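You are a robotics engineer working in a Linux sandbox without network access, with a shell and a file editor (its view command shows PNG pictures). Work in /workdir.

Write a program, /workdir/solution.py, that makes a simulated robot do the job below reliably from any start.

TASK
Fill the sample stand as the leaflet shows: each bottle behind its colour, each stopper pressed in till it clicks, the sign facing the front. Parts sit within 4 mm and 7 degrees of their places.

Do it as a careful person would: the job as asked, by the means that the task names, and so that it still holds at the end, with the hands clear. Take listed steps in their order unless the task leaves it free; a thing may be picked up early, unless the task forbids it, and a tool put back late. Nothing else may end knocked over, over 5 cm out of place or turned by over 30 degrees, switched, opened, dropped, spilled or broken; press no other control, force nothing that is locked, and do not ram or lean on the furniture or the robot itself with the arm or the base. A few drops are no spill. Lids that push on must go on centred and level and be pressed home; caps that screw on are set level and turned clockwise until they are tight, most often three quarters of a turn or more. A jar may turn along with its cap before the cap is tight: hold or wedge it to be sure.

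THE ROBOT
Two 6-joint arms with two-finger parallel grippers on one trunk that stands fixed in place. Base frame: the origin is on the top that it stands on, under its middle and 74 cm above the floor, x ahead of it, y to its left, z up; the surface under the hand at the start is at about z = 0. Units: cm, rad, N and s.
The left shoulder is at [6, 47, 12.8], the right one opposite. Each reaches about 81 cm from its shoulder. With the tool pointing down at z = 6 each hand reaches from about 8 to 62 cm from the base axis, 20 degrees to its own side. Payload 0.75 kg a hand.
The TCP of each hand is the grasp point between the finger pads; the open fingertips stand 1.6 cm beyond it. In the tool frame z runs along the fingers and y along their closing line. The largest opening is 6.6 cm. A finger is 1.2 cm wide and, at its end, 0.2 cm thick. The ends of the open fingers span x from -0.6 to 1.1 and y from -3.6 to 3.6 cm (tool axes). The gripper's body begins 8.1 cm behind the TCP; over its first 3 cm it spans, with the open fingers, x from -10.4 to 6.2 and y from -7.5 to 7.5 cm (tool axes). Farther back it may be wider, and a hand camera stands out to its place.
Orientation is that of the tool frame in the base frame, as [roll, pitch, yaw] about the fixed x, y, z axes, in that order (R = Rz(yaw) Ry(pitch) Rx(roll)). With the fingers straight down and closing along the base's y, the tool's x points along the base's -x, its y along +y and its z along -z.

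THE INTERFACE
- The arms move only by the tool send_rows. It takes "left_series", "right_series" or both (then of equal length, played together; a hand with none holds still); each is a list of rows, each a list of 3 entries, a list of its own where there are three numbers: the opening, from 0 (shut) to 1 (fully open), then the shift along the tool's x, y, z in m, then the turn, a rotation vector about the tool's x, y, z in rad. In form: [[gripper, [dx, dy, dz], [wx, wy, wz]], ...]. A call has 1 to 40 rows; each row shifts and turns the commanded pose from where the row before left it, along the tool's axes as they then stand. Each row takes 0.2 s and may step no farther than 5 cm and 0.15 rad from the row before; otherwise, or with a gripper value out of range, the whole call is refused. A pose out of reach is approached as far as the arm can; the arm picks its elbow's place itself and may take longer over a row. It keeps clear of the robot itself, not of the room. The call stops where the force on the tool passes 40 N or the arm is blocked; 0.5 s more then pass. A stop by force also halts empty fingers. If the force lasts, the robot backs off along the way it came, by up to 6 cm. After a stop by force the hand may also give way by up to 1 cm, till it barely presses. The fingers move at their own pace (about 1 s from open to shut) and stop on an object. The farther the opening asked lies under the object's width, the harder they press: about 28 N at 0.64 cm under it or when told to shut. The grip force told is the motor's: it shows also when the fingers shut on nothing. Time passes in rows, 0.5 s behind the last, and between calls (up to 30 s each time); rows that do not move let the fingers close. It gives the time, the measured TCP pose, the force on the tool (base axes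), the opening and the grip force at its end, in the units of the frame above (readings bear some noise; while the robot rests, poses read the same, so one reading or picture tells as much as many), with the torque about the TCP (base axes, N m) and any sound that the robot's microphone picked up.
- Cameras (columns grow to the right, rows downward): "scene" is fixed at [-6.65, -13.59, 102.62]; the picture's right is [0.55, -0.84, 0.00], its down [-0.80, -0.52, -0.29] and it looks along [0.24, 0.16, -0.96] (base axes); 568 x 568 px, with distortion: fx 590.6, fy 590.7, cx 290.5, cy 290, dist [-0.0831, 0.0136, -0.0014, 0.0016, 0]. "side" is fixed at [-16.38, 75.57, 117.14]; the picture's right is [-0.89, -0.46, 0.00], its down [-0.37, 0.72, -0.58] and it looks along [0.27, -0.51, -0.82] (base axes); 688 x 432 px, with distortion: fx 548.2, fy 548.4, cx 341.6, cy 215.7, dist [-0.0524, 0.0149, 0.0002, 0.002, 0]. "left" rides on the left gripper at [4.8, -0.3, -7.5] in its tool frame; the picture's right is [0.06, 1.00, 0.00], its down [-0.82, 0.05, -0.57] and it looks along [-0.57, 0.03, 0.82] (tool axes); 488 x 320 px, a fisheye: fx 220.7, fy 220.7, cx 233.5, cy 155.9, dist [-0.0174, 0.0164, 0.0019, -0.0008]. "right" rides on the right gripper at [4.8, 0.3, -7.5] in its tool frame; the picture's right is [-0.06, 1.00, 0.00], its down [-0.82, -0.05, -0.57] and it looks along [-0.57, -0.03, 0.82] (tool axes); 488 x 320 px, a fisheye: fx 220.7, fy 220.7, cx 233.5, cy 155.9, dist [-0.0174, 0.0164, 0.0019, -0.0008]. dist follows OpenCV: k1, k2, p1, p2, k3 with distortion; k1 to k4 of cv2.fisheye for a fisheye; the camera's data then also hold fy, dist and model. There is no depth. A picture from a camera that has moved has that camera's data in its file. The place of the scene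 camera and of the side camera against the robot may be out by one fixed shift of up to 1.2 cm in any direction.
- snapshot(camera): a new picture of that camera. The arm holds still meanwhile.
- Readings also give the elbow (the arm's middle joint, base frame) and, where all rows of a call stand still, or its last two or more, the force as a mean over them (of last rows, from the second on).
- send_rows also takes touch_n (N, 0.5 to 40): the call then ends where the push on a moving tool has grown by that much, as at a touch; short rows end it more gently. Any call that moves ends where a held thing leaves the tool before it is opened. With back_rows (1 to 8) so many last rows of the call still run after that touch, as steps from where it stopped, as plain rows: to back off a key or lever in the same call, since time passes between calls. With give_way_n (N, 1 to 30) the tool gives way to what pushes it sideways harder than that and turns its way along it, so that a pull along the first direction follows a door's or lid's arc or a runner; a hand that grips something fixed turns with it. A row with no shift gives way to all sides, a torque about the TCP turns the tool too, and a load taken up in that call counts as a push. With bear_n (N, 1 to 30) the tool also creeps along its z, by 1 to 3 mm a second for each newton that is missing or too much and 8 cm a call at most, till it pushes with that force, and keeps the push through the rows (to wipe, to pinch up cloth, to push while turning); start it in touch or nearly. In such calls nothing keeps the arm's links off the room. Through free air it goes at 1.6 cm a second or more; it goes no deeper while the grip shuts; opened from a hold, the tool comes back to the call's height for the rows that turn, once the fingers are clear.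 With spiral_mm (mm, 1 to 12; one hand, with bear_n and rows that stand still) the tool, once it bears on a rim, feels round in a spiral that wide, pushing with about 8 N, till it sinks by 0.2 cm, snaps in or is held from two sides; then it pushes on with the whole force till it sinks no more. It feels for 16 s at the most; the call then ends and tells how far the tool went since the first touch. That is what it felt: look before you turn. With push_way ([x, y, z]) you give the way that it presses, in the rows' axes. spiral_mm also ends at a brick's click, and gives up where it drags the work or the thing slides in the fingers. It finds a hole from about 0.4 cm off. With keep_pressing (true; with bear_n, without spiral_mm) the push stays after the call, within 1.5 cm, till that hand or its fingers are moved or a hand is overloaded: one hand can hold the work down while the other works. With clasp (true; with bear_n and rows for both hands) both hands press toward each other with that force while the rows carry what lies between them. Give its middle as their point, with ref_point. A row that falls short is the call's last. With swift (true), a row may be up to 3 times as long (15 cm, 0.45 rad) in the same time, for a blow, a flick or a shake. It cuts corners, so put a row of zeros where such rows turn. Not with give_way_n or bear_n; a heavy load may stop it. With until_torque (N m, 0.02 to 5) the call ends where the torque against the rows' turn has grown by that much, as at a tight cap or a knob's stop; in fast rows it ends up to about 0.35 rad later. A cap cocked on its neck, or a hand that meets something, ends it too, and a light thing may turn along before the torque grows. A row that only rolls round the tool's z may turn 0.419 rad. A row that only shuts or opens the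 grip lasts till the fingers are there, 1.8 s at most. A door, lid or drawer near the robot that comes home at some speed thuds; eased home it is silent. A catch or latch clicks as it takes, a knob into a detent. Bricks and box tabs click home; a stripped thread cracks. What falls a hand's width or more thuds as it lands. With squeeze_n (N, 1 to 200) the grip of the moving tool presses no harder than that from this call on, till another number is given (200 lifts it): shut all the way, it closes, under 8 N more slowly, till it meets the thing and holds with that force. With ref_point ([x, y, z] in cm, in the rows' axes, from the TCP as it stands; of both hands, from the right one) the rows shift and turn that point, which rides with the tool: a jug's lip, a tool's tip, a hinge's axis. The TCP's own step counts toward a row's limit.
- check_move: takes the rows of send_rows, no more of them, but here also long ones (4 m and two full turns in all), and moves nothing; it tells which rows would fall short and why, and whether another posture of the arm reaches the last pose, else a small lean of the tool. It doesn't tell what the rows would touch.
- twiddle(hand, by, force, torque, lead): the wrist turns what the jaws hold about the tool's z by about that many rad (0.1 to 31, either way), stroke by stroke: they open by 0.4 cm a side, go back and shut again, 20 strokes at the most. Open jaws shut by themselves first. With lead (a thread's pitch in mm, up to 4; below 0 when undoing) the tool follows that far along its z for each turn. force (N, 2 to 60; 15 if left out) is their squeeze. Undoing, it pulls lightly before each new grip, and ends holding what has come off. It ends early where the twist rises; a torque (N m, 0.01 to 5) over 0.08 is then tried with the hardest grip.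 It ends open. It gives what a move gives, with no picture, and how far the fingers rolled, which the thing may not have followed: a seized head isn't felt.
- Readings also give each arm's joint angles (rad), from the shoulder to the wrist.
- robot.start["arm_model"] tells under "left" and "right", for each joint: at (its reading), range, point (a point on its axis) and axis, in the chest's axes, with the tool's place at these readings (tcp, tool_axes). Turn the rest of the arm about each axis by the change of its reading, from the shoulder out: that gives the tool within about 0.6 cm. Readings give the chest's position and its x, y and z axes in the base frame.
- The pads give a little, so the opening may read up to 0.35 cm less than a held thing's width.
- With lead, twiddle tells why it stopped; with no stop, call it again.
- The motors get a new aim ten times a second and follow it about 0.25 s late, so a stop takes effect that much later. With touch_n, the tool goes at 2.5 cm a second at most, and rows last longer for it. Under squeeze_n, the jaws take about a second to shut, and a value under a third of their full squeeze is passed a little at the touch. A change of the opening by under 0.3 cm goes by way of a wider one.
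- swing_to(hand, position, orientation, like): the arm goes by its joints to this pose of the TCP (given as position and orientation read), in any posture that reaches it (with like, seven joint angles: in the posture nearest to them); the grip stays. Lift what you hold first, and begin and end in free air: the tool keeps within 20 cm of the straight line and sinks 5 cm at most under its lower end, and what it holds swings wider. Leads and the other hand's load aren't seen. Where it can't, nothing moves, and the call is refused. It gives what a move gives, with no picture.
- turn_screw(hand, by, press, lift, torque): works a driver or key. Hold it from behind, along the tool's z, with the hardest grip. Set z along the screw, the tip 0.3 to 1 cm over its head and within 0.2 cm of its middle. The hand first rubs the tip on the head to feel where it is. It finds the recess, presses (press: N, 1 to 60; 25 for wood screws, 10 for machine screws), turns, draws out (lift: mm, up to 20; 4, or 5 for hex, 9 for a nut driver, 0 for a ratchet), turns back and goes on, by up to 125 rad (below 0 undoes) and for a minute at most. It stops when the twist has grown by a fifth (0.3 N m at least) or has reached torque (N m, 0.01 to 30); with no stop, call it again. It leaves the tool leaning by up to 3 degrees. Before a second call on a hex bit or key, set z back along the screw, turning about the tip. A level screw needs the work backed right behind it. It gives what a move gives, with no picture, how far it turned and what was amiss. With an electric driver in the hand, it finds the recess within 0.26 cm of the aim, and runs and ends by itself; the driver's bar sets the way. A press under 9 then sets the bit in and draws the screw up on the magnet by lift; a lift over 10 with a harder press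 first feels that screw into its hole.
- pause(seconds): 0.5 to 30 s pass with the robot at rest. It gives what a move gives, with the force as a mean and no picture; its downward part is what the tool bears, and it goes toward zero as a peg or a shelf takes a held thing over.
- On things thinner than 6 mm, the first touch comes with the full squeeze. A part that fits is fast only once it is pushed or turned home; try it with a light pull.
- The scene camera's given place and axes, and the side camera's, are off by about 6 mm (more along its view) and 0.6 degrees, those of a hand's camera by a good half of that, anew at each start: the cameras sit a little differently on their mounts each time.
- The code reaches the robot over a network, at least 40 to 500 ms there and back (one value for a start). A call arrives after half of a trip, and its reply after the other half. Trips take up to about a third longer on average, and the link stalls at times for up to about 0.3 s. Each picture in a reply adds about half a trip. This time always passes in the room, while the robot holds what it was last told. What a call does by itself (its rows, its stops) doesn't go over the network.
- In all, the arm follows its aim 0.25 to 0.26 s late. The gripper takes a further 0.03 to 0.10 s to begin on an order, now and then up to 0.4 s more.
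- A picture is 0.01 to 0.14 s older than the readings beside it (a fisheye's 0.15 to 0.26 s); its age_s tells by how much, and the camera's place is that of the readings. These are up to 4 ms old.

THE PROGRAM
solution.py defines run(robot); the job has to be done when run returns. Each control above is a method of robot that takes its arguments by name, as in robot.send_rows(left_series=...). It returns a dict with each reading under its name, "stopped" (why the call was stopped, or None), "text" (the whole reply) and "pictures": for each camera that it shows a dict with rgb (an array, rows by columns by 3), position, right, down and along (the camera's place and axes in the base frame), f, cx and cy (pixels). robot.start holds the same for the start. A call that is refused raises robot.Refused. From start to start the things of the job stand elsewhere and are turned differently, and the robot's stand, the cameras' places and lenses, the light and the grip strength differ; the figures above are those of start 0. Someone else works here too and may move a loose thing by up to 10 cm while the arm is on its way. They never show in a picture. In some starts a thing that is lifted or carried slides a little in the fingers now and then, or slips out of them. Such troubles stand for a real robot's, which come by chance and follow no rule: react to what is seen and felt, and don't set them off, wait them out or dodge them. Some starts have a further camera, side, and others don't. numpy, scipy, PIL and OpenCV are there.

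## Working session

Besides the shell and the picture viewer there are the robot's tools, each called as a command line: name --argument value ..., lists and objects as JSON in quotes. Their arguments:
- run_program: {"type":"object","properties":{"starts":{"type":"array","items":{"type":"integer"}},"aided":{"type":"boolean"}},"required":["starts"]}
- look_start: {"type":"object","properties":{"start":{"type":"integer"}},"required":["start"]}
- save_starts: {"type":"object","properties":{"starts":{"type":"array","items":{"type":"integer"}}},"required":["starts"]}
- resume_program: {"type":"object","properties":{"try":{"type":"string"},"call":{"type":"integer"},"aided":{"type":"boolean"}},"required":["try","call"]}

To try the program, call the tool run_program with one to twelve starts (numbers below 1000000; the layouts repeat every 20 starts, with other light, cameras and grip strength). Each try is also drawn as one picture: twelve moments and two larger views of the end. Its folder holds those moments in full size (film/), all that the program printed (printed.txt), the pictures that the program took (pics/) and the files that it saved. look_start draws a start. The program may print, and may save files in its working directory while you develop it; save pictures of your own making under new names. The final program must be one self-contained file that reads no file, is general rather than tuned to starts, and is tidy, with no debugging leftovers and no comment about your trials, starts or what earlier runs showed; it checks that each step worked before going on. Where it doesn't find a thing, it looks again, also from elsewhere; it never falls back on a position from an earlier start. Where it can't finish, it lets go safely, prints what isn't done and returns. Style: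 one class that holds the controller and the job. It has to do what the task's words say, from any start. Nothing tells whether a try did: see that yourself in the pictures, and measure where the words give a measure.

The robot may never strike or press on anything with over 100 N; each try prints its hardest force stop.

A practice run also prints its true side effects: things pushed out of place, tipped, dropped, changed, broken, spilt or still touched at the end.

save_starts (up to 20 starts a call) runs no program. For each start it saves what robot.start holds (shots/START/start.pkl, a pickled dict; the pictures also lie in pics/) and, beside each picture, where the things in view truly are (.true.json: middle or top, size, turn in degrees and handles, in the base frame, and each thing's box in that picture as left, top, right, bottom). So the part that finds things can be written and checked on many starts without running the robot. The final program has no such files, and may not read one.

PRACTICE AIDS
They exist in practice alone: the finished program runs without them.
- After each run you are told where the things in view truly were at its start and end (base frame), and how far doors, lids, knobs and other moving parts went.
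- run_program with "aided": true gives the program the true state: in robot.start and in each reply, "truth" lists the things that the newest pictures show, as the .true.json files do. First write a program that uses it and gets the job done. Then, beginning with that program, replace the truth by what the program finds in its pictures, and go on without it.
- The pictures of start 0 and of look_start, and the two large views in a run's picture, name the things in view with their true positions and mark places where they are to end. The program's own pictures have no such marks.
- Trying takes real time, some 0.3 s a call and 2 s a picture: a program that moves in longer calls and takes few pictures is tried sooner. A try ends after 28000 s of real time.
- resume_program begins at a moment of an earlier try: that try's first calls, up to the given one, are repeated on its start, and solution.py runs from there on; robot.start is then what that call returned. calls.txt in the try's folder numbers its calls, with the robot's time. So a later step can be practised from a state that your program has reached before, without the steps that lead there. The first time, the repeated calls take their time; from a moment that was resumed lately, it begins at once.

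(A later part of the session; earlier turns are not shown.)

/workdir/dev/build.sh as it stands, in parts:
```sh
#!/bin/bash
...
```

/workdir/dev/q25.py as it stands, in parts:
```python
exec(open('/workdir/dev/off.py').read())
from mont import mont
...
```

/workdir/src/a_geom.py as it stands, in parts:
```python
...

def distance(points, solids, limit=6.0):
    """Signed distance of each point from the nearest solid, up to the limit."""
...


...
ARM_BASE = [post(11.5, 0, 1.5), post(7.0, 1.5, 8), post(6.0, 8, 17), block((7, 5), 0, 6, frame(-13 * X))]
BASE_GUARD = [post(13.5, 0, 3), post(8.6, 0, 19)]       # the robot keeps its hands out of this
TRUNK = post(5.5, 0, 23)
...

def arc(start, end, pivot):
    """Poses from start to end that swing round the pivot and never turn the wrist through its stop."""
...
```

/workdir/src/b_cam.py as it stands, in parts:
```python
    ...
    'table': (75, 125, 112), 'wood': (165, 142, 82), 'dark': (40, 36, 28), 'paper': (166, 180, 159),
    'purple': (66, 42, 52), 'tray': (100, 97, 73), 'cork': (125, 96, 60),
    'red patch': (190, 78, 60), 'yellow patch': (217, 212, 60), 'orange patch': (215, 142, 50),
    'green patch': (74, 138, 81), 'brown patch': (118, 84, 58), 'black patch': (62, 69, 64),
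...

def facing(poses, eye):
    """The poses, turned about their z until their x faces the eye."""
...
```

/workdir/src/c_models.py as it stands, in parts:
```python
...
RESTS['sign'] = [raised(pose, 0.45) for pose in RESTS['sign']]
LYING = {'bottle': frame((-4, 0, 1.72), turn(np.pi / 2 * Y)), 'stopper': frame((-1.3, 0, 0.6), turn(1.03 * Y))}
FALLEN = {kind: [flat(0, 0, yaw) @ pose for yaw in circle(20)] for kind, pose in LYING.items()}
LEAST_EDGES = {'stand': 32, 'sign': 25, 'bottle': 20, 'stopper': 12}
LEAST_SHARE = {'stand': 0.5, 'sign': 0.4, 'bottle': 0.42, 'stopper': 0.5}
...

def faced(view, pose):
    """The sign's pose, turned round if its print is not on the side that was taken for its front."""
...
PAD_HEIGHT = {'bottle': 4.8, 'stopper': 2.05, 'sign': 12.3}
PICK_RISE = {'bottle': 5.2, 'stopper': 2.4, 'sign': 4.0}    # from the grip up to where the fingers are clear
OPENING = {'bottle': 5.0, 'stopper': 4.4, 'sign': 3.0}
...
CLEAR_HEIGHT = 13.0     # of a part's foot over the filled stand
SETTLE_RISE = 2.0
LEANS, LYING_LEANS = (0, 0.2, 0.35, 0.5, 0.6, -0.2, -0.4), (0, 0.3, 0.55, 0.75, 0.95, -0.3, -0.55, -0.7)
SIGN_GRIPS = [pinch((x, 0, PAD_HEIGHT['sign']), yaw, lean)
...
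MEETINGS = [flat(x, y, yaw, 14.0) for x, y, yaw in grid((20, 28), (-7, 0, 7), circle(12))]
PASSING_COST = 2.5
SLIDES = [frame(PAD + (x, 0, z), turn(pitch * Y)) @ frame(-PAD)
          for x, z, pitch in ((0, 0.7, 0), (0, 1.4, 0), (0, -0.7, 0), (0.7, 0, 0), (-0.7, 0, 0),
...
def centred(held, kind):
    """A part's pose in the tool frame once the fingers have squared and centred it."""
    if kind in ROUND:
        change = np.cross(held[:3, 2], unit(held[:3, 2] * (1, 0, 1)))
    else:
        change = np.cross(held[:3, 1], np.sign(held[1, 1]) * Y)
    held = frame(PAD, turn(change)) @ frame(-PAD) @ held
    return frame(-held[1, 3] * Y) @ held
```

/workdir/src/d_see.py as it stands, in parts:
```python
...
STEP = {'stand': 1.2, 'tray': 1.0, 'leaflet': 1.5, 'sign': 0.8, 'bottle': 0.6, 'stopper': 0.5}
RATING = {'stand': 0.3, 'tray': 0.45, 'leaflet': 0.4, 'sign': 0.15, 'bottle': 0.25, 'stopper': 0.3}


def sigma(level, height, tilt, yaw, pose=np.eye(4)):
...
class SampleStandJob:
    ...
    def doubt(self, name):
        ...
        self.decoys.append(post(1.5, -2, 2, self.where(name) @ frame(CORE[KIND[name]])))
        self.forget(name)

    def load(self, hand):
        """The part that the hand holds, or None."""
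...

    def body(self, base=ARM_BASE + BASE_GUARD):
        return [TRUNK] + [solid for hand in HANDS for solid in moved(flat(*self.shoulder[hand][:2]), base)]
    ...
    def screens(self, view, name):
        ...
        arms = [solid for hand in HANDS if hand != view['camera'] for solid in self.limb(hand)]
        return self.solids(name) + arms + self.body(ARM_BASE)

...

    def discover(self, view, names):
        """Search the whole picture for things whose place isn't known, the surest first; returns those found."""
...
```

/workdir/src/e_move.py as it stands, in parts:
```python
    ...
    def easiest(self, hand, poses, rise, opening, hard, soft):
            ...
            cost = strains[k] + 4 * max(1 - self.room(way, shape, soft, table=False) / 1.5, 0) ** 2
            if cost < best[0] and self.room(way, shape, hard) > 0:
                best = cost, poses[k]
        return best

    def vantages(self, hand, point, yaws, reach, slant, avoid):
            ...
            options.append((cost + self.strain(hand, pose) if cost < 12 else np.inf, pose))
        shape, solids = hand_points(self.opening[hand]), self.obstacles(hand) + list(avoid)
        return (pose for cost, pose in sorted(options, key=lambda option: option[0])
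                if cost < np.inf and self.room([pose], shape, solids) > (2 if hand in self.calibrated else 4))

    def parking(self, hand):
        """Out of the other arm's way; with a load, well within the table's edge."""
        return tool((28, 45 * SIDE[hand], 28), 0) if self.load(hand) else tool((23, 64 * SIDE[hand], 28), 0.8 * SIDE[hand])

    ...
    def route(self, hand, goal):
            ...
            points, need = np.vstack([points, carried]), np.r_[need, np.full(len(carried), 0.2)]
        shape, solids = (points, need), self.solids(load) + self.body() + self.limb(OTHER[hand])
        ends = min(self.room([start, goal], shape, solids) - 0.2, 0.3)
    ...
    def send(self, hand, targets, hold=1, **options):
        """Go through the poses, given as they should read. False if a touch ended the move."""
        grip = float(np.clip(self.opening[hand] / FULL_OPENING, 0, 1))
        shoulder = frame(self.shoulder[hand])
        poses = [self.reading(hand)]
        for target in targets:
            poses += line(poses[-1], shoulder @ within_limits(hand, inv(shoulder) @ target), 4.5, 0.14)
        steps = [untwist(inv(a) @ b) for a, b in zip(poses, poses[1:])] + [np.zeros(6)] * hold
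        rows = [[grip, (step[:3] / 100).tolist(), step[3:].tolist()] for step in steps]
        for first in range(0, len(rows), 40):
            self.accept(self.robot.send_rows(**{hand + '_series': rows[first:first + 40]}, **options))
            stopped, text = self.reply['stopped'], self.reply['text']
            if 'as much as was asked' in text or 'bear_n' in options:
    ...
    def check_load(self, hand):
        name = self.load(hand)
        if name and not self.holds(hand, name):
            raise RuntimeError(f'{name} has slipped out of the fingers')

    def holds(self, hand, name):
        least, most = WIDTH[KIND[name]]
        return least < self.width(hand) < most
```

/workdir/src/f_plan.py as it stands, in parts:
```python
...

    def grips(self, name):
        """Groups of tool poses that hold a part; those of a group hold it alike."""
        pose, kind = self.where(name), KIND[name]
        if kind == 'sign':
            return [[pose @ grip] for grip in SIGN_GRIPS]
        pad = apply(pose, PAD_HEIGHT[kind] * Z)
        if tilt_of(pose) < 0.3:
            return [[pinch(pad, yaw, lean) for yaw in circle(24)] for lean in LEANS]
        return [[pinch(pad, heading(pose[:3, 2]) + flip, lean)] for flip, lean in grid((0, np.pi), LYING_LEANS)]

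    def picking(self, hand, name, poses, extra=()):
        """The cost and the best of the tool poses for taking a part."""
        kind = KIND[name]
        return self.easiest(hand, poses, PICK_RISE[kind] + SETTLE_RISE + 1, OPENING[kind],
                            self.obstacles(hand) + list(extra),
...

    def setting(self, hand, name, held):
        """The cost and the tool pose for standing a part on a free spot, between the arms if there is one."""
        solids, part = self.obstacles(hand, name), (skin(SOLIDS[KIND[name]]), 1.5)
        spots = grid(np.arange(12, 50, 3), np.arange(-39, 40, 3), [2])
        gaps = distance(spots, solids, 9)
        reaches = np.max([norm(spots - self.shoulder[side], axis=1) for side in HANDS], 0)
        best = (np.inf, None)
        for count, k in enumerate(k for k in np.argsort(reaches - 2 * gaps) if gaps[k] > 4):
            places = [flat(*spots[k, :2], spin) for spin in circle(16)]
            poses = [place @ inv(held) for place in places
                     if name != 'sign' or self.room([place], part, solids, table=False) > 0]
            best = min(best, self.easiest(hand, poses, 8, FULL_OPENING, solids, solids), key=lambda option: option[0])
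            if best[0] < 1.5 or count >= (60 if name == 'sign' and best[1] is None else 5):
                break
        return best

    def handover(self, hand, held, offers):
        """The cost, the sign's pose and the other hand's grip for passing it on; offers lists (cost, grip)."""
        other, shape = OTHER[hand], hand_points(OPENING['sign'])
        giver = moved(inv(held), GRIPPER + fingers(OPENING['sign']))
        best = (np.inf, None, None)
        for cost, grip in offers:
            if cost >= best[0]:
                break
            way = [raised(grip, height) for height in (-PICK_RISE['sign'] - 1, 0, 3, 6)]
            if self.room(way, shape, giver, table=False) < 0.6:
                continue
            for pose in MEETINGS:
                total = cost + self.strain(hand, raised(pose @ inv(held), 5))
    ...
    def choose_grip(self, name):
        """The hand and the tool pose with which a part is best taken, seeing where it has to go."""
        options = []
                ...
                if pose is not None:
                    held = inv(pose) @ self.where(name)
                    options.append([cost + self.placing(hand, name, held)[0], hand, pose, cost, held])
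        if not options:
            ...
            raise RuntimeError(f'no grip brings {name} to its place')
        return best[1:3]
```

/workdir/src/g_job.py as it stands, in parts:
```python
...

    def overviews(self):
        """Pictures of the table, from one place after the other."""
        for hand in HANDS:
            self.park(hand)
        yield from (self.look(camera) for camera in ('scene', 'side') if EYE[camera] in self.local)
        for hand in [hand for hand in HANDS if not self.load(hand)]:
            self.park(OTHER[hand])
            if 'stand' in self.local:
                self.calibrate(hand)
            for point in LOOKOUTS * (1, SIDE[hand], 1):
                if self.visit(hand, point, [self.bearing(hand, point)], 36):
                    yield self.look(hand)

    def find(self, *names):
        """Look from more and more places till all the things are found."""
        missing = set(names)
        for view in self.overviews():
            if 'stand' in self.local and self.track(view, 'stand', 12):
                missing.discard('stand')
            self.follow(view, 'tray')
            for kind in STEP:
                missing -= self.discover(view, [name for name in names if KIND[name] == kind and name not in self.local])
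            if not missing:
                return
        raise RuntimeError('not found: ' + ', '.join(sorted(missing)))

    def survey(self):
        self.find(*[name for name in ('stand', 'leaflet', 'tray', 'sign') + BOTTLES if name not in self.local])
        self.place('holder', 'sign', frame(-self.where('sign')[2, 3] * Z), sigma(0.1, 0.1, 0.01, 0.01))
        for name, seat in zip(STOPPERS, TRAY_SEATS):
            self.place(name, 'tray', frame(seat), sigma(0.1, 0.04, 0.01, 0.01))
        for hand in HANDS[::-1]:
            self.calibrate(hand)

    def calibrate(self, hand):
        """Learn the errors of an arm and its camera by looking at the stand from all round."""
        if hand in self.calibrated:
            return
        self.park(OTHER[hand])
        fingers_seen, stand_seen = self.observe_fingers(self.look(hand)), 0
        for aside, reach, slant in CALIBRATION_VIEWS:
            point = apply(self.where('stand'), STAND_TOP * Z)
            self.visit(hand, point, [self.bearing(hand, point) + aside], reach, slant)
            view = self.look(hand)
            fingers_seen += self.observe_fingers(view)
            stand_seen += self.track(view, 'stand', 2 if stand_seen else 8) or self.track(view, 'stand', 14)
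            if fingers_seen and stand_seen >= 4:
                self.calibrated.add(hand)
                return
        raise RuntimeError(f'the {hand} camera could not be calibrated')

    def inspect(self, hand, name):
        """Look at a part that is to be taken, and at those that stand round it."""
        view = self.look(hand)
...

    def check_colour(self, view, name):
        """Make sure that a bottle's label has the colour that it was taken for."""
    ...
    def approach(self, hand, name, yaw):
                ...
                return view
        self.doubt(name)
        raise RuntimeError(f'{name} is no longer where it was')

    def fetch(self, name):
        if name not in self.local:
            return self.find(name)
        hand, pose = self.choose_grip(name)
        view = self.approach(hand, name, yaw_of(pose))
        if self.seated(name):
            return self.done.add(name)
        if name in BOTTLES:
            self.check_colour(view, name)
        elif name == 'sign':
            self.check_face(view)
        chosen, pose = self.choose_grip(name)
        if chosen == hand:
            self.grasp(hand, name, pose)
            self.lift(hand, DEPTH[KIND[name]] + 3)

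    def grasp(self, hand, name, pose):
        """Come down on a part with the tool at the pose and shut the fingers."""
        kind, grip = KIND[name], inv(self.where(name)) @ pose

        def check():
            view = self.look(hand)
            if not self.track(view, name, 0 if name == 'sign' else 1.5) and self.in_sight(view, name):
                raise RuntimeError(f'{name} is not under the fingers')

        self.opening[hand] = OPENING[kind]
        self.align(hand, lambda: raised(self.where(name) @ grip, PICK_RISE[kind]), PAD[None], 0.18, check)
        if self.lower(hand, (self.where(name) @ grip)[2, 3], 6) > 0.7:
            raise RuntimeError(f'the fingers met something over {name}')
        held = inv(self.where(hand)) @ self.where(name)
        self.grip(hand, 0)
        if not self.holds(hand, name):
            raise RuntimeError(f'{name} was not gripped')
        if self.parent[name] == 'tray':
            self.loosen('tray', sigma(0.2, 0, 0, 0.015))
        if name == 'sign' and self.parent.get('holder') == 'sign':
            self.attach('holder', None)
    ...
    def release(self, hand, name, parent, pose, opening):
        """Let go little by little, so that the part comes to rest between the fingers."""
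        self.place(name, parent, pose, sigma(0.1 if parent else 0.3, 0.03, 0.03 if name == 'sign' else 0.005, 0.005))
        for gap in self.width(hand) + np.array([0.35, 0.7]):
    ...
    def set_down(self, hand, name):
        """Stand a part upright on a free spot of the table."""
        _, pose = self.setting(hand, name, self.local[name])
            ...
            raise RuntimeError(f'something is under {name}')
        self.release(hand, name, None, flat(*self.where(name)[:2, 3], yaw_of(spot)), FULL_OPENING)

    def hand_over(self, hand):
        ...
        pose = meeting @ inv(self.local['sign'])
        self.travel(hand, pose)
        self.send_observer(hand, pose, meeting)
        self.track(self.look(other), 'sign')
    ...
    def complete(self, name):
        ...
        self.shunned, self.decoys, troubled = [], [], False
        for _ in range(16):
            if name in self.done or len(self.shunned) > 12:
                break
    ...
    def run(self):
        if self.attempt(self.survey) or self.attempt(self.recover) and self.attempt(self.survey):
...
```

```bash
cd /workdir && cat > dev/g1.py <<'EOF'


def exp(j):
    rng=np.random.default_rng(0); out=[]; r=j.robot._r; hand='left'
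    j.park('right')
    j.send(hand,[j.reading_for(hand,p) for p in line(j.where(hand),tool((32,47,18),0))])
    for opening in (5.0,0.0):
        j.grip(hand,opening); start=j.reading(hand); sh=j.shoulder[hand]; n=0
        while n<450:
            b=rng.uniform(-0.9,0.9); rad=rng.uniform(12,26); z=rng.choice([1.0,1.7,1.7,3,5])
            pose=pinch((sh[0]+rad*np.cos(b),sh[1]+rad*np.sin(b),z),b+rng.uniform(-2.6,2.6),rng.choice(LYING_LEANS))
            if j.strain(hand,pose)==np.inf or j.strain(hand,raised(pose,7))==np.inf: continue
            room=j.room([pose],hand_points(opening),j.body(ARM_BASE),table=False)
            if not -0.5<room<5: continue
            path=arc(start,raised(pose,8),sh); path=path[2::3]+[raised(pose,8),raised(pose,3),pose]
            P=[start]+path; rows=[[opening/6.6,(s[:3]/100).tolist(),s[3:].tolist()] for s in (untwist(inv(a)@b) for a,b in zip(P,P[1:]))]
            try: t=r.check_move(left_series=rows)
            except r.Refused as e: t={'text':'REFUSED '+str(e)}
            out.append((opening,pose,len(rows),t['text'])); n+=1
    pickle.dump((out,j.shoulder),open('probe.pkl','wb'))
EOF
dev/build.sh dev dev/g1.py; cp solution.py /tmp/probe_solution.py
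```

```text
1755 solution.py
```

run_program --starts '[3]' --aided true

```text
start 3: the program ran to its end; ended at 281 s after 904 calls; force stops 0; side effects: none; picture: runs/028_start3/film.png
truly, at the start (base frame, cm): sample stand middle [30.7, 2.4, 2.0], turned 130.0 degrees; root bottle middle [38.9, 45.1, 4.1], turned -3.0 degrees; ginger bottle middle [26.1, 38.0, 4.1], turned -34.0 degrees; turmeric bottle middle [42.7, 27.5, 4.1], turned 0.0 degrees; galangal bottle middle [33.1, 38.1, 4.1], turned -22.0 degrees; cinnamon bottle middle [31.0, 26.4, 4.1], turned -19.0 degrees; clove bottle middle [40.2, 36.9, 4.1], turned 7.0 degrees; market sign middle [47.0, -32.0, 7.7], turned -90.0 degrees; cork stopper middle [30.2, -26.5, 2.0], turned -90.0 degrees; cork stopper middle [35.8, -26.5, 2.0], turned -90.0 degrees; cork stopper middle [30.2, -32.0, 2.0], turned -90.0 degrees; cork stopper middle [35.8, -32.0, 2.0], turned -90.0 degrees; cork stopper middle [30.2, -37.5, 2.0], turned -90.0 degrees; cork stopper middle [35.8, -37.5, 2.0], turned -90.0 degrees; stand leaflet middle [58.7, 14.5, 13.3], turned -96.0 degrees
truly, at the end (base frame, cm): sample stand middle [30.7, 2.4, 2.0], turned 130.0 degrees; root bottle middle [38.9, 45.1, 4.1], turned -3.0 degrees; ginger bottle middle [26.1, 38.0, 4.1], turned -34.0 degrees; turmeric bottle middle [42.7, 27.5, 4.1], turned 0.0 degrees; galangal bottle middle [33.1, 38.1, 4.1], turned -22.0 degrees; cinnamon bottle middle [31.0, 26.4, 4.1], turned -19.0 degrees; clove bottle middle [40.2, 36.9, 4.1], turned 7.0 degrees; market sign middle [47.0, -32.0, 7.7], turned -90.0 degrees; cork stopper middle [30.2, -26.5, 2.0], turned -90.0 degrees; cork stopper middle [35.8,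 -26.5, 2.0], turned -90.0 degrees; cork stopper middle [30.2, -32.0, 2.0], turned -90.0 degrees; cork stopper middle [35.8, -32.0, 2.0], turned -90.0 degrees; cork stopper middle [30.2, -37.5, 2.0], turned -90.0 degrees; cork stopper middle [35.8, -37.5, 2.0], turned -90.0 degrees; stand leaflet middle [58.7, 14.5, 13.3], turned -96.0 degrees
troubles 0 pics 0 calls 5 real 434 cpu 7
```

```bash
cd /workdir && dev/build.sh >/dev/null; cat > dev/g2.py <<'EOF'
exec(open('/workdir/dev/off.py').read())
import re,collections
out,sh=pickle.load(open('/workdir/runs/028_start3/probe.pkl','rb')); sh=sh['left']
print(collections.Counter(re.sub(r'[\d.]+','#',t)[:170] for *_,t in out).most_common(5))
R=[]
for o,p,n,t in out:
    rows=[int(x) for x in re.findall(r'row (\d+)',t)]
    if 'body' in t or not rows: R.append((o,p,bool(rows),t))
print(len(R),sum(r[2] for r in R))
bad=np.array([r[2] for r in R]); B=flat(*sh[:2])
PTS=[apply(inv(B)@p,hand_points(o)[0]) for o,p,*_ in R]; NEED=[hand_points(o)[1] for o,*_ in R]
def score(guard):
    room=np.array([np.min(distance(P,guard)-n) for P,n in zip(PTS,NEED)]); return np.sum(bad&(room>0)),np.sum(~bad&(room<=0)),room
print('now',score(ARM_BASE+BASE_GUARD)[:2],'bare',score(ARM_BASE)[:2])
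a,b,room=score(ARM_BASE+BASE_GUARD)
for k in np.argsort(-room*bad)[:14]:
    o,p,_,t=R[k]; pad=apply(inv(B)@p,PAD); P=PTS[k]; rr=norm(P[:,:2],axis=1)
    print(o,f'room {room[k]:.1f} r {norm(pad[:2]):.1f} b {heading(pad):.1f} z {pad[2]:.1f} yaw {wrap(yaw_of(p)-heading(pad)):.1f} lean {tilt_of(-p):.2f}','minr by z',[float(rr[(P[:,2]>l)&(P[:,2]<=h)].min(initial=99).round(1)) for l,h in ((-5,3),(3,6),(6,10),(10,15),(15,25))],t[-60:])
pickle.dump((PTS,NEED,bad),open('/tmp/guard.pkl','wb'))
EOF
python dev/g2.py
```

```text
[('every row is in reach', 719), ("left hand would fall short: row # (row #: the arm would meet the robot's body; short by # cm and # rad; no clear posture reaches the last pose from here; it does with the", 122), ("left hand would fall short: row #, # (row #: the arm would meet the robot's body; short by # cm and # rad; no clear posture reaches the last pose from here; it does with ", 42), ("left hand would fall short: row #, # (row #: the arm would meet the robot's body; short by # cm and # rad; no clear posture reaches the last pose from here)", 8), ("left hand would fall short: row # (row #: the arm would meet the robot's body; short by # cm and # rad; another posture of the arm reaches the last pose)", 5)]
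900 181
now (np.int64(9), np.int64(307)) bare (np.int64(128), np.int64(38))
0.0 room 0.9 r 20.1 b -0.9 z 1.7 yaw -2.0 lean 0.55 minr by z [18.2, 14.5, 10.3, 10.3, 11.8] tool turned by [0.209, 0.052, 0.14] rad about the base axes)
0.0 room 0.7 r 18.2 b -0.8 z 1.0 yaw 1.8 lean 0.55 minr by z [16.2, 13.8, 10.3, 10.3, 10.5] ol turned by [-0.07, 0.227, -0.105] rad about the base axes)
0.0 room 0.5 r 17.4 b 0.4 z 1.7 yaw -1.5 lean 0.75 minr by z [15.7, 12.5, 10.6, 9.9, 14.3] l turned by [-0.087, 0.175, -0.175] rad about the base axes)
5.0 room 0.4 r 20.3 b 0.2 z 1.7 yaw -1.0 lean 0.55 minr by z [16.3, 12.5, 9.8, 9.8, 12.1] ol turned by [-0.157, 0.157, -0.14] rad about the base axes)
0.0 room 0.4 r 19.7 b -0.8 z 1.7 yaw -2.1 lean 0.55 minr by z [17.8, 14.0, 9.8, 9.8, 11.4]  tool turned by [0.209, 0.07, 0.14] rad about the base axes)
5.0 room 0.3 r 20.7 b -0.6 z 1.7 yaw -1.0 lean 0.75 minr by z [15.8, 10.3, 10.3, 10.3, 14.8] ol turned by [0.017, 0.192, -0.175] rad about the base axes)
5.0 room 0.2 r 13.9 b 0.1 z 5.0 yaw 1.0 lean 0.70 minr by z [99.0, 11.0, 10.6, 10.7, 9.6] tool turned by [-0.227, 0.122, 0.0] rad about the base axes)
0.0 room 0.1 r 17.1 b -0.4 z 1.7 yaw -1.6 lean 0.55 minr by z [15.8, 13.5, 9.9, 9.5, 9.5] tool turned by [0.105, 0.192, 0.14] rad about the base axes)
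5.0 room 0.0 r 18.7 b 0.1 z 1.7 yaw 1.9 lean 0.55 minr by z [14.6, 11.3, 10.3, 10.3, 10.5] ol turned by [-0.227, 0.07, -0.105] rad about the base axes)
0.0 room 2.8 r 17.3 b -0.8 z 1.7 yaw -0.7 lean 0.70 minr by z [16.4, 16.7, 16.9, 15.1, 17.9] every row is in reach
0.0 room 2.1 r 19.7 b -0.7 z 3.0 yaw -1.9 lean 0.00 minr by z [19.2, 17.7, 15.2, 11.5, 11.5] every row is in reach
0.0 room -2.4 r 21.1 b -0.4 z 1.7 yaw -0.6 lean 0.55 minr by z [19.0, 13.4, 7.5, 7.0, 10.1] every row is in reach
0.0 room -2.5 r 19.5 b -0.7 z 5.0 yaw -0.8 lean 0.75 minr by z [99.0, 17.4, 6.9, 6.9, 8.3] every row is in reach
0.0 room 0.9 r 17.8 b -0.2 z 5.0 yaw 1.9 lean 0.30 minr by z [99.0, 16.9, 14.8, 10.3, 10.5] every row is in reach
```

```bash
cd /workdir && cat > /tmp/a.py <<'EOF'
exec(open('/workdir/dev/g2.py').read().split("def score")[0].replace('print(','(lambda *a:0)('))
rows=[]
for (o,p,b,t),P in zip(R,PTS):
    loc=hand_points(o)[0]; f=P[loc[:,2]>-2]; pad=apply(inv(B)@p,PAD)
    rows.append((o,b,norm(pad[:2]),pad[2],distance(f,[post(11.5,0,1.5)]).min(),wrap(yaw_of(p)-heading(pad)),tilt_of(-p)*np.sign(p[:3,2]@turn(yaw_of(p)*Z)[:,0]),distance(P[loc[:,2]<-7],ARM_BASE[1:3]).min()))
A=np.array(rows)
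for o in (5,0):
    S=A[(A[:,0]==o)&(A[:,1]==0)]; print(S[np.argsort(S[:,4])[:10]])
    S=A[(A[:,0]==o)&(A[:,1]==1)&(A[:,7]>4)]; print('bad with free body',len(S)); print(S[np.argsort(-S[:,4])[:8]])
EOF
python /tmp/a.py
```

```text
[[ 5.    0.   13.68  1.7   0.18  2.57  0.55  1.62]
 [ 5.    0.   13.25  1.7   0.22  0.37 -0.7   6.  ]
 [ 5.    0.   14.52  1.7   0.26  0.93 -0.55  3.36]
 [ 5.    0.   14.49  1.    0.26 -0.9  -0.55  3.5 ]
 [ 5.    0.   12.64  1.    0.31  0.12 -0.7   6.  ]
 [ 5.    0.   14.74  1.7   0.52  0.89 -0.7   5.31]
 [ 5.    0.   14.81  1.    0.53  2.19  0.55  3.63]
 [ 5.    0.   13.    1.7   0.66 -0.13 -0.55  6.  ]
 [ 5.    0.   14.03  3.    0.74  2.21  0.95  6.  ]
 [ 5.    0.   14.75  1.7   0.81 -2.38  0.55  2.98]]
bad with free body 5
[[ 5.    1.   14.48  3.    0.74 -1.92  0.75  4.07]
 [ 5.    1.   13.69  3.    0.72  1.85  0.95  4.33]
 [ 5.    1.   12.22  1.    0.06  0.07 -0.55  5.78]
 [ 5.    1.   12.74  1.7   0.02 -0.4  -0.7   6.  ]
 [ 5.    1.   13.33  1.7  -0.28  0.87 -0.7   4.29]]
[[ 0.    0.   12.21  1.   -0.14  0.83 -0.55  2.07]
 [ 0.    0.   12.03  1.7  -0.03 -0.07 -0.55  5.58]
 [ 0.    0.   12.5   1.    0.12 -0.6  -0.55  4.01]
 [ 0.    0.   12.51  1.7   0.12 -0.54 -0.55  4.44]
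 [ 0.    0.   12.5   1.7   0.15 -0.26 -0.7   6.  ]
 [ 0.    0.   12.41  1.    0.16  0.18 -0.3   3.13]
 [ 0.    0.   12.55  1.    0.19  0.29 -0.55  5.75]
 [ 0.    0.   12.54  1.7   0.26  0.28 -0.3   3.08]
 [ 0.    0.   12.74  1.7   0.36 -0.59 -0.55  4.33]
 [ 0.    0.   12.73  1.7   0.53  0.06 -0.3   3.63]]
bad with free body 0
[]
```

```bash
cd /workdir && cat > /tmp/a.py <<'EOF'
exec(open('/workdir/dev/g2.py').read().split("def score")[0].replace('print(','(lambda *a:0)('))
P=np.array(PTS); need=NEED[0]; loc=hand_points(5.0)[0]
rr=norm(P[...,:2],axis=-1); z=P[...,2]
groups={'fingers low':loc[:,2]>-2,'fingers up':(loc[:,2]<=-2)&(loc[:,2]>-6.5),'rail':(abs(loc[:,1])>3.1)&(loc[:,2]<-7)&(loc[:,2]>-13),'motor':(loc[:,0]<-4.1),'cam':(loc[:,2]<-6.5)&(loc[:,2]>-9.1)&(abs(loc[:,1])<1.6)&(loc[:,0]>3),'wrist':loc[:,2]<-14.6}
best=[]
for r1 in np.arange(7,12,.5):
  for h1 in (6,8,10,12,15,19):
    for r2 in np.arange(5,r1+.1,.5):
      for plate in (11.5,12):
        g=[post(plate,0,1.5),post(r1,0,h1),post(r2,0,19)]; room=(distance(P,g)-need).min(1)
        best.append((int(np.sum(bad&(room>0))),int(np.sum(~bad&(room<=0))),r1,h1,r2,plate))
for fp in (0,2,5,10,20,40): print(fp,min((b for b in best if b[0]<=fp),key=lambda b:b[1]))
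from scipy.optimize import minimize
F=np.array([np.where(m&(z<19),rr,99).min(1) for m in groups.values()]).T
for k,n in enumerate(groups): print(n,'ok min',np.percentile(F[~bad,k],[0,2,10]),'bad max',np.percentile(F[bad,k],[50,90,98,100]))
EOF
python /tmp/a.py
```

```text
0 (0, 261, np.float64(11.5), 8, np.float64(5.0), 11.5)
2 (2, 203, np.float64(11.0), 8, np.float64(5.0), 11.5)
5 (5, 191, np.float64(10.5), 8, np.float64(7.0), 11.5)
10 (7, 149, np.float64(10.5), 8, np.float64(5.0), 11.5)
20 (19, 121, np.float64(10.0), 8, np.float64(6.0), 11.5)
40 (38, 80, np.float64(9.5), 8, np.float64(5.0), 11.5)
fingers low ok min [10.88 11.55 12.41] bad max [12.3  16.94 18.61 19.53]
fingers up ok min [ 8.81  9.73 10.98] bad max [10.3  13.39 14.32 14.74]
rail ok min [6.32 6.71 7.95] bad max [ 8.1  10.08 10.77 13.1 ]
motor ok min [ 6.78  8.32 10.96] bad max [14.27 18.85 20.4  22.34]
cam ok min [ 6.64  9.17 12.06] bad max [14.75 16.94 18.42 18.84]
wrist ok min [ 6.25  9.64 12.19] bad max [13.94 17.8  99.   99.  ]
```

```bash
cd /workdir && cp -r src /tmp/src_027 && cat > /tmp/e1.py <<'EOF'
exec(open('/workdir/dev/ed.py').read())
# ---- geometry
sub("BASE_GUARD = [post(13.5, 0, 3), post(8.6, 0, 19)]       # the robot keeps its hands out of this",
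    "BASE_GUARD = [post(11.5, 0, 8), post(8.6, 0, 19)]       # within this the robot may refuse a pose")
sub('''def distance(points, solids, limit=6.0):''','''def grounded(axes, solids):
    """The pose with these axes at which the solids rest on the table, round the origin."""
    points = apply(frame(axes=axes), skin(solids))
    return frame(-np.r_[points[:, :2].mean(0), points[:, 2].min()], axes)


def distance(points, solids, limit=6.0):''')
# ---- colours
sub("""'tray': (100, 97, 73), 'cork': (125, 96, 60),
""","""'tray': (100, 97, 73), 'cork': (125, 96, 60), 'plug': (165, 155, 120),
    'glass': (135, 165, 155),
""")
sub('''def facing(poses, eye):''','''def covered(view, centre, solids):
    """A mask of the pixels round the centre in which the solids hide the table."""
    floor, mask = square(centre, 16, 0.2), np.zeros_like(view['free'])
    mask[cells(view, np.eye(4)[None], floor[blocked(view['pose'][:3, 3], floor, solids)])] = 1
    return cv2.dilate(mask, np.ones((5, 5))) > 0


def evidence(view, colours, grounds, free):
    """For each of a thing's colours, an image that is 1 where it shows, 0 at its other colours and -1 on the ground.

    grounds gives, for each colour of the ground, the mask in which it is to be expected."""
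    tints = tint(view['image'])
    weights = np.array([mask * np.exp(-np.sum((tints - tint(RGB[colour])) ** 2, -1) / 0.04) + 1e-20
                        for colour, mask in {**dict.fromkeys(colours, 1), **grounds}.items()])
    shares = weights[:len(colours)] / weights.sum(0)
    return dict(zip(colours, (shares + shares.sum(0) - 1) * free))


def facing(poses, eye):''')
# ---- models
sub('''LYING = {'bottle': frame((-4, 0, 1.72), turn(np.pi / 2 * Y)), 'stopper': frame((-1.3, 0, 0.6), turn(1.03 * Y))}
FALLEN = {kind: [flat(0, 0, yaw) @ pose for yaw in circle(20)] for kind, pose in LYING.items()}
''','''FALLEN = {kind: [flat(0, 0, yaw) @ grounded(turn(tilt * Y), SOLIDS[kind])
                 for tilt in tilts for yaw in circle(24 if 0 < tilt < 3 else 1)]
          for kind, tilts in (('bottle', (0, np.pi, np.pi / 2)), ('stopper', (0, np.pi, np.pi / 2, 1.03)))}
SUPPORTS = {'stand': ('wood', STAND_TOP), 'tray': ('tray', 1.4)}       # colour and height
''')
sub('''def faced(view, pose):''','''# Radius, top and colour of each section of a round part, from the foot up.
SECTIONS = {**dict.fromkeys(STOPPERS, [(0.85, 1.1, 'plug'), (1.35, 2.6, 'cork')]),
            **{colour: [(1.7, 2.76, colour + ' spice'), (1.7, 5.67, colour + ' label'),
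                        (1.7, 6.7, colour + ' spice'), (1.25, 8.2, 'glass')] for colour in BOTTLES}}


def coat(name, eye):
    """Points that are spread evenly over what the eye sees of a round part, and their colours."""
    radii, tops, colours = zip(*SECTIONS[name])
    sight = unit(tops[-1] / 2 * Z - eye)
    across = unit(np.cross(sight, (0.01, 0.02, 1)))
    span, depths = (np.linspace(-1, 1, count) * (tops[-1] / 2 + 0.6) for count in (21, 50))
    rays = tops[-1] / 2 * Z + grid(span, span, depths) @ [across, np.cross(sight, across), sight]
    section = np.searchsorted((0, *tops), rays[:, 2])
    inside = (norm(rays[:, :2], axis=1) < np.take((0, *radii, 0), section)).reshape(-1, len(depths))
    first = (inside & (inside.cumsum(1) == 1)).ravel()
    return [(rays[first & (section == k + 1)], colour) for k, colour in enumerate(colours)]


def resemblance(views, name, poses):
    """How many points of a round part the pictures bear out, at each of some nearby poses of one attitude."""
    return np.mean([sum(view['evidence'][colour][cells(view, poses, points)].sum(1)
                        for points, colour in coat(name, apply(inv(poses[len(poses) // 2]), view['pose'][:3, 3])))
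                    for view in views], 0)


def faced(view, pose):''')
sub("PASSING_COST = 2.5\n","""PASSING_COST, LAYING_COST = 2.5, 10.0
LAID = {kind: [grounded(turn(side * tilt * Y), SOLIDS[kind]) for side in (-1, 1)]
        for kind, tilt in (('bottle', np.pi / 2), ('stopper', 1.9))}     # an inverted stopper tips over from here
""")
sub('''    if kind in ROUND:
        change = np.cross(held[:3, 2], unit(held[:3, 2] * (1, 0, 1)))
    else:
        change = np.cross(held[:3, 1], np.sign(held[1, 1]) * Y)
    held = frame(PAD, turn(change)) @ frame(-PAD) @ held
''','''    if kind in ROUND:
        change = np.cross(held[:3, 2], unit(held[:3, 2] * (1, 0, 1)))
        held = held @ flat(0, 0, -np.arctan2(held[1, 0], held[1, 1]))
    else:
        change = np.cross(held[:3, 1], np.sign(held[1, 1]) * Y)
    held = frame(PAD, turn(change)) @ frame(-PAD) @ held
''')
# ---- seeing
method('doubt','')
sub('''    def body(self, base=ARM_BASE + BASE_GUARD):''','''    def body(self, base=ARM_BASE):''')
sub("arms + self.body(ARM_BASE)","arms + self.body()")
sub("self.solids(load) + self.body() + self.limb(OTHER[hand])","self.solids(load) + self.body(ARM_BASE + BASE_GUARD) + self.limb(OTHER[hand])")
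method('discover','''
    def candidates(self, view, name, area, attitudes, least):
        """The ratings and poses of the few places in an area at which the picture may show a thing, the best first."""
        barred = list(self.decoys)
        for _ in range(3):
            rating, pose = self.search(view, name, *area, attitudes, barred)
            if rating <= least:
                return
            yield rating, pose
            barred.append(post(3, -4, 4, frame(apply(pose, CORE[KIND[name]]))))

    def discover(self, view, names):
        """Search the whole picture for things that stand on the table, the surest first."""
        for name in sorted(names, key=lambda name: -self.search(view, name, *TABLE, RESTS[KIND[name]])[0]):
            for _, pose in self.candidates(view, name, TABLE, RESTS[KIND[name]], RATING[KIND[name]]):
                pose = faced(view, pose) if name == 'sign' else pose
                self.place(name, None, pose, sigma(1.0, 0.02, 0.002, 0.05))
                if name not in OUTLINES or self.observe(view, name, [pose], SURE_SHARE):
                    break
                self.forget(name)
''')
method('suppose','''
    def resting(self, views, name, centre):
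        """The resemblance and the pose at which the pictures best show a round part that has fallen near the centre."""
        middle, places = MIDDLE[KIND[name]] * Z, square(centre, 4.5, 0.45)
        supports = {base: moved(self.where(base), SOLIDS[base]) for base in SUPPORTS}
        others = [solid for other in KIND if other in self.local and other not in SUPPORTS and other != name
                  for solid in moved(self.where(other), SOLIDS[KIND[other]])] + self.body()
        for base, (_, height) in SUPPORTS.items():
            places[distance(places + Z, supports[base]) < 0.3, 2] = height
        for view in views:
            grounds = {colour: covered(view, centre, supports[base]) for base, (colour, _) in SUPPORTS.items()}
            view['evidence'] = evidence(view, list({colour for *_, colour in SECTIONS[name]}), {'table': 1, **grounds},
                                        (view['free'] > 0) & ~covered(view, centre, others))
        fits = []
        for attitude in FALLEN[KIND[name]]:
            poses = scatter(places, [attitude])
            for step in (0.3, 0.15, 0):
                scores = resemblance(views, name, poses) * (distance(apply(poses, [middle])[:, 0], others) > 0.6)
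                pose = poses[scores.argmax()]
                heights = (-1, 0, 1) if pose[2, 3] > attitude[2, 3] + 0.1 else (0,)
                poses = scatter(step * grid((-1, 0, 1), (-1, 0, 1), heights), [pose])
            fits.append((scores.max(), pose))
        return max(fits, key=lambda fit: fit[0])
''')
sub("'bottle': 0.25, 'stopper': 0.3}\n","'bottle': 0.25, 'stopper': 0.3}\nFAINT_RATING, LEAST_RESEMBLANCE = 0.12, 20\n")
# ---- moving
sub('''            if cost < best[0] and self.room(way, shape, hard) > 0:
                best = cost, poses[k]
        return best
''','''            if cost < best[0] and self.room(way, shape, hard) > 0 and self.permitted(hand, way[::-1], opening):
                best = cost, poses[k]
        return best

    def permitted(self, hand, way, opening):
        """Whether the robot lets the tool go through the poses; it is asked only if they pass near an arm's base."""
        if self.room(way, hand_points(opening), self.body(BASE_GUARD), table=False) > 0:
            return True
        way = arc(self.where(hand), way[0], self.shoulder[hand])[::3] + way
        series = rows([self.reading(hand)] + [self.reading_for(hand, pose) for pose in way], opening)
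        return 'short' not in self.robot.check_move(**{hand + '_series': series})['text']
''')
sub('''def arc(start, end, pivot):''','''def rows(poses, opening):
    """The rows of a series that leads from pose to pose."""
    steps = [untwist(inv(a) @ b) for a, b in zip(poses, poses[1:])]
    return [[float(np.clip(opening / FULL_OPENING, 0, 1)), (step[:3] / 100).tolist(), step[3:].tolist()]
            for step in steps]


def arc(start, end, pivot):''')
sub('''        grip = float(np.clip(self.opening[hand] / FULL_OPENING, 0, 1))
        shoulder = frame(self.shoulder[hand])
        poses = [self.reading(hand)]
''','''        shoulder, poses = frame(self.shoulder[hand]), [self.reading(hand)]
''')
sub('''        steps = [untwist(inv(a) @ b) for a, b in zip(poses, poses[1:])] + [np.zeros(6)] * hold
        rows = [[grip, (step[:3] / 100).tolist(), step[3:].tolist()] for step in steps]
        for first in range(0, len(rows), 40):
            self.accept(self.robot.send_rows(**{hand + '_series': rows[first:first + 40]}, **options))
''','''        series = rows(poses + poses[-1:] * hold, self.opening[hand])
        for first in range(0, len(series), 40):
            self.accept(self.robot.send_rows(**{hand + '_series': series[first:first + 40]}, **options))
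''')
sub('''        shape, solids = hand_points(self.opening[hand]), self.obstacles(hand) + list(avoid)
        return (pose for cost, pose in sorted(options, key=lambda option: option[0])
                if cost < np.inf and self.room([pose], shape, solids) > (2 if hand in self.calibrated else 4))
''','''        costs, poses = map(np.array, zip(*options))
        costs += 4 * blocked(point, (poses @ self.local[EYE[hand]])[:, :3, 3], self.solids())
        shape, solids = hand_points(self.opening[hand]), self.obstacles(hand) + self.body(BASE_GUARD) + list(avoid)
        return (poses[k] for k in np.argsort(costs)
                if costs[k] < np.inf and self.room([poses[k]], shape, solids) > (2 if hand in self.calibrated else 4))
''')
sub('''        return tool((28, 45 * SIDE[hand], 28), 0) if self.load(hand) else tool((23, 64 * SIDE[hand], 28), 0.8 * SIDE[hand])''',
'''        x, y, yaw = (28, 45, 0) if self.load(hand) else (23, 64, 0.8)
        return tool((x, y * SIDE[hand], 28), yaw * SIDE[hand])''')
# ---- planning
method('grips','''
    def grips(self, name):
        """Groups of tool poses that hold a part; those of a group hold it alike."""
        pose, kind = self.where(name), KIND[name]
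        if kind == 'sign':
            return [[pose @ grip] for grip in SIGN_GRIPS]
        if tilt_of(pose) < 0.3:
            return [[pinch(apply(pose, PAD_HEIGHT[kind] * Z), yaw, lean) for yaw in circle(24)] for lean in LEANS]
        if tilt_of(pose) > 2.8:
            pad = apply(pose, (MIDDLE[kind] + 0.3) * Z)
            return [[pinch(pad, yaw, lean) for yaw in circle(24)] for lean in LYING_LEANS]
        return [[pinch(apply(pose, height * Z), heading(pose[:3, 2]) + flip, lean)]
                for height, flip, lean in grid(LYING_PADS[kind], (0, np.pi), LYING_LEANS)]
''')
sub("PICK_RISE = {","LYING_PADS = {'bottle': (4.8, 2.0), 'stopper': (2.05,)}\nPICK_RISE = {")
method('setting','''
    def setting(self, hand, name, held):
        """The cost and the tool pose for putting a part on the table: upright, else on its side, else as it is held."""
        kind, choices = KIND[name], [[np.eye(4)]]
        if kind in ROUND:
            choices += [LAID[kind], [grounded((tool((0, 0, 0), 0) @ held)[:3, :3], SOLIDS[kind])]]
        for rank, attitudes in enumerate(choices):
            cost, pose = self.free_spot(hand, name, held, attitudes)
            if pose is not None:
                break
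        return cost + rank * LAYING_COST, pose

    def free_spot(self, hand, name, held, attitudes):
        """The cost and the tool pose for putting a part down in one of the attitudes, if possible between the arms."""
        solids, part = self.obstacles(hand, name), (skin(SOLIDS[KIND[name]]), 1.5)
        spots = grid(np.arange(12, 50, 3), np.arange(-39, 40, 3), [2])
        gaps = distance(spots, solids, 9)
        reaches = np.max([norm(spots - self.shoulder[side], axis=1) for side in HANDS], 0)
        best = (np.inf, None)
        for count, k in enumerate(k for k in np.argsort(reaches - 2 * gaps) if gaps[k] > 4):
            places = [flat(*spots[k, :2], spin) @ attitude for spin in circle(16) for attitude in attitudes]
            poses = [place @ inv(held) for place in places
                     if self.strain(hand, place @ inv(held)) < np.inf and self.room([place], part, solids, False) > 0]
            best = min(best, self.easiest(hand, poses, 8, FULL_OPENING, solids, solids), key=lambda option: option[0])
            if best[0] < 1.5 or count >= (60 if name == 'sign' and best[1] is None else 5):
                break
        return best
''')
sub('''        """The hand and the tool pose with which a part is best taken, seeing where it has to go."""''',
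    '''        """The hand and the tool pose with which a part is best taken, seeing where it has to go, or twice None."""''')
sub("held = inv(pose) @ self.where(name)\n                    options","held = centred(inv(pose) @ self.where(name), KIND[name])\n                    options")
sub('''            self.doubt(name)
            raise RuntimeError(f'{name} is out of reach')
''','''            return None, None
''')
sub('''        return best[1:3]
''','''        return best[1:3]

    def choose_push(self, name):
        """The hand, its first pose and the shift with which a push on one end best brings a part into the open."""
        pose, kind = self.where(name), KIND[name]
        part, solids = (skin(SOLIDS[kind]), 0), self.solids(name) + self.body()
        best = (np.inf, None, None, None)
        for end, aside in grid((0, np.pi), (-0.5, -0.25, 0, 0.25, 0.5)):
            way = heading(pose[:3, 2]) + end
            tip = apply(pose, MIDDLE[kind] * Z) - turn(way * Z) @ (MIDDLE[kind] + 2, -1.2 * aside, 0)
            shift = turn((way + aside) * Z) @ (PUSH_LENGTH * X)
            gaps = [self.room([frame(share * shift) @ pose], part, solids, False) for share in (0, 0.3, 0.6, 0.85)]
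            if min(gaps) < gaps[0] - 0.3:
                continue
            for hand in HANDS:
                obstacles = self.obstacles(hand, name)
                poses = [pinch(tip, yaw, lean) for yaw, lean in grid(circle(16), LEANS)]
                poses = [start for start in poses if self.strain(hand, frame(shift) @ start) < np.inf and
                         self.room(line(start, frame(shift) @ start), hand_points(0), obstacles) > 0]
                cost, start = self.easiest(hand, poses, 6, 0, self.obstacles(hand), obstacles)
                best = min(best, (cost - 3 * min(gaps[-1], 3), hand, start, shift), key=lambda option: option[0])
        if best[0] == np.inf:
            raise RuntimeError(f'{name} is out of reach')
        return best[1:]
''')
sub("SETTLE_RISE = 2.0\n","SETTLE_RISE, PUSH_LENGTH = 2.0, 9.0\n")
# ---- job
method('overviews','''
    def overviews(self):
        """Pictures of the table, from one place after the other."""
        for camera in [camera for camera in ('scene', 'side') if EYE[camera] in self.local]:
            for hand in HANDS:
                self.park(hand)
            yield self.look(camera)
        for hand in [hand for hand in HANDS if not self.load(hand)]:
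            if 'stand' in self.local:
                self.calibrate(hand)
            for point in LOOKOUTS * (1, SIDE[hand], 1):
                self.park(OTHER[hand])
                if self.visit(hand, point, [self.bearing(hand, point)], 36):
                    yield self.look(hand)
''')
method('find','''
    def find(self, *names):
        """Look from more and more places till all the things are found standing on the table."""
        stand_missing = 'stand' in names
        for view in self.overviews():
            for kind in STEP:
                self.discover(view, [name for name in names if KIND[name] == kind and name not in self.local])
                if kind == 'stand' and 'stand' in self.local and self.track(view, 'stand', 12):
                    stand_missing = False
                if kind == 'sign' and view['camera'] in self.calibrated:
                    for name in self.glance(view, BOTTLES):
                        self.identify(view, name)
            missing = [name for name in names if name not in self.local or name == 'stand' and stand_missing]
            if not missing:
                return
        raise RuntimeError('not found: ' + ', '.join(missing))

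    def seek(self, name):
        """Look for a lost bottle or stopper, and examine each place at which it may have come to rest."""
        kind = KIND[name]
        for view in self.overviews():
            self.track(view, 'stand', 12)
            self.follow(view, 'tray')
            areas = [(TABLE, 0)] + [((self.where(base)[:2, 3], 17), height) for base, (_, height) in SUPPORTS.items()]
            found = [candidate for area, height in areas for candidate in self.candidates(
                view, name, area, [raised(pose, height) for pose in FALLEN[kind][:26:2]], FAINT_RATING)]
            for _, pose in sorted(found, key=lambda candidate: -candidate[0])[:4]:
                point = apply(pose, MIDDLE[kind] * Z)
                if distance(point[None], self.decoys)[0] > 0 and self.examine(name, point):
                    return
        raise RuntimeError(f'not found: {name}')

    def examine(self, name, point):
        """Work out from three sides how a round part lies near the point; False if it isn't there."""
        self.forget(name)
        hand = min(HANDS, key=lambda hand: norm(point - self.shoulder[hand]))
        self.park(OTHER[hand])
        self.opening[hand] = FULL_OPENING
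        views = [self.look(hand) for aside in (-1.2, 0, 1.2)
                 if self.visit(hand, point, [self.bearing(hand, point) + aside], 23, 0.6)]
        score, pose = self.resting(views, name, point) if views else (0, None)
        if score < LEAST_RESEMBLANCE:
            self.decoys.append(post(3, -5, 5, frame(point)))
            return False
        self.place(name, None, pose, sigma(0.2, 0.2 if point[2] > 2.2 else 0.05, 0.02, 0.08, pose))
        self.track(views[-1], name)
        return True
''')
method('inspect','''
    def glance(self, view, names):
        """Follow those of the loose parts that should be in sight; yields the ones that are seen."""
        for name in names:
            if self.parent.get(name, 'lost') is None and self.in_sight(view, name):
                if self.track(view, name, 2) or self.track(view, name, 12):
                    yield name

    def inspect(self, hand, name):
        """Look at a part that is to be taken, and at those that stand round it."""
        view = self.look(hand)
        if self.parent[name] == 'tray':
            self.follow(view, 'tray')
        if not (self.track(view, name, 2) or self.parent[name] != 'tray' and self.track(view, name, 12)):
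            return None
        list(self.glance(view, [other for other in BOTTLES + ('sign',) if other != name]))
        return view
''')
method('check_colour','''
    def identify(self, view, name):
        """Whether a bottle's label has the colour that it was taken for; if not, the two bottles change names."""
        pose = facing(self.where(name)[None], view['pose'][:3, 3])
        colour = max(BOTTLES, key=lambda colour: rate(view, MARKS[colour][:2], pose)[0])
        if colour == name or self.parent.get(colour):
            return True
        self.forget(name)
        for new, place in ((name, self.local.get(colour)), (colour, pose[0])):
            if place is not None:
                self.place(new, None, place, sigma(0.5, 0.02, 0.002, 0.01, place))
        return False
''')
sub('''        self.doubt(name)
        raise RuntimeError(f'{name} is no longer where it was')''','''        self.forget(name)
        raise RuntimeError(f'{name} is no longer where it was')''')
method('fetch','''
    def fetch(self, name):
        if name not in self.local:
            return self.find(name) if name == 'sign' else self.seek(name)
        hand, pose = self.choose_grip(name)
        if hand is None:
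            return self.dislodge(name)
        view = self.approach(hand, name, yaw_of(pose))
        if self.seated(name):
            return self.done.add(name)
        if name in BOTTLES and not self.identify(view, name):
            return
        if name == 'sign':
            self.check_face(view)
        chosen, pose = self.choose_grip(name)
        if chosen == hand:
            self.grasp(hand, name, pose)
            self.lift(hand, DEPTH[KIND[name]] + 3)

    def dislodge(self, name):
        """Push a part that the fingers can't get round into the open."""
        if name == 'sign' or not self.examine(name, self.middle(name)):
            self.forget(name)
            raise RuntimeError(f'{name} is not within reach')
        if self.choose_grip(name)[0]:
            return
        hand, start, shift = self.choose_push(name)
        self.park(OTHER[hand])
        self.opening[hand] = 0
        self.align(hand, lambda: raised(start, 4), PAD[None], 0.2, lambda: None)
        if self.lower(hand, start[2, 3], 4) > 0.7:
            raise RuntimeError(f'the fingers met something beside {name}')
        self.slide(hand, shift, 0.5, touch_n=10)
        self.lift(hand, 6)
        self.examine(name, self.middle(name) + 0.8 * shift)
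''')
sub('''    def load(self, hand):''','''    def middle(self, name):
        return apply(self.where(name), MIDDLE[KIND[name]] * Z)

    def load(self, hand):''')
sub("sigma(0.1 if parent else 0.3, 0.03, 0.03 if name == 'sign' else 0.005, 0.005))","sigma(0.1 if parent else 0.3, 0.03, 0.03 if name == 'sign' else 0.005, 0.005))")
sub('''        """Stand a part upright on a free spot of the table."""''','''        """Put a part on a free spot of the table; one that is laid on its side may roll and is examined."""''')
sub('''        self.release(hand, name, None, flat(*self.where(name)[:2, 3], yaw_of(spot)), FULL_OPENING)
''','''        self.release(hand, name, None, frame((*self.where(name)[:2, 3], spot[2, 3]), spot[:3, :3]), FULL_OPENING)
        if tilt_of(spot) > 0.3:
            self.examine(name, self.middle(name))
''')
sub('''        self.travel(hand, pose)
        self.send_observer(hand, pose, meeting)''','''        self.travel(hand, raised(pose, SETTLE_RISE))
        self.settle(hand, pose, PAD, 0.5)
        self.send_observer(hand, pose, meeting)''')
sub('''            if name and not self.holds(hand, name):
                self.forget(name)
''','''            if name and not self.holds(hand, name):
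                over_seat = norm(self.middle(name)[:2] - self.seat(name)[:2, 3]) < 1
                self.forget(name)
                if over_seat:
                    self.place(name, *SEATS[name], sigma(0.1, 0.5, 0.03, 0.01))
''')
sub("for _ in range(16):\n            if name in self.done or len(self.shunned) > 12:","for _ in range(24):\n            if name in self.done or len(self.shunned) > 12:")
sub('''            for name in PARTS:
                if SEATS[name][0] in self.done | {'stand'} and not any(map(self.load, HANDS)):
''','''            for name in 2 * BOTTLES + 2 * STOPPERS + 2 * ('sign',):
                if SEATS[name][0] in self.done | {'stand'} and not any(map(self.load, HANDS)):
''')
EOF
python /tmp/e1.py && dev/build.sh && grep -n -B3 -A3 'def middle' src/d_see.py
```

```text
1856 solution.py
132-
133-
134-
135:    def middle(self, name):
136-        return apply(self.where(name), MIDDLE[KIND[name]] * Z)
137-
138-    def load(self, hand):
```

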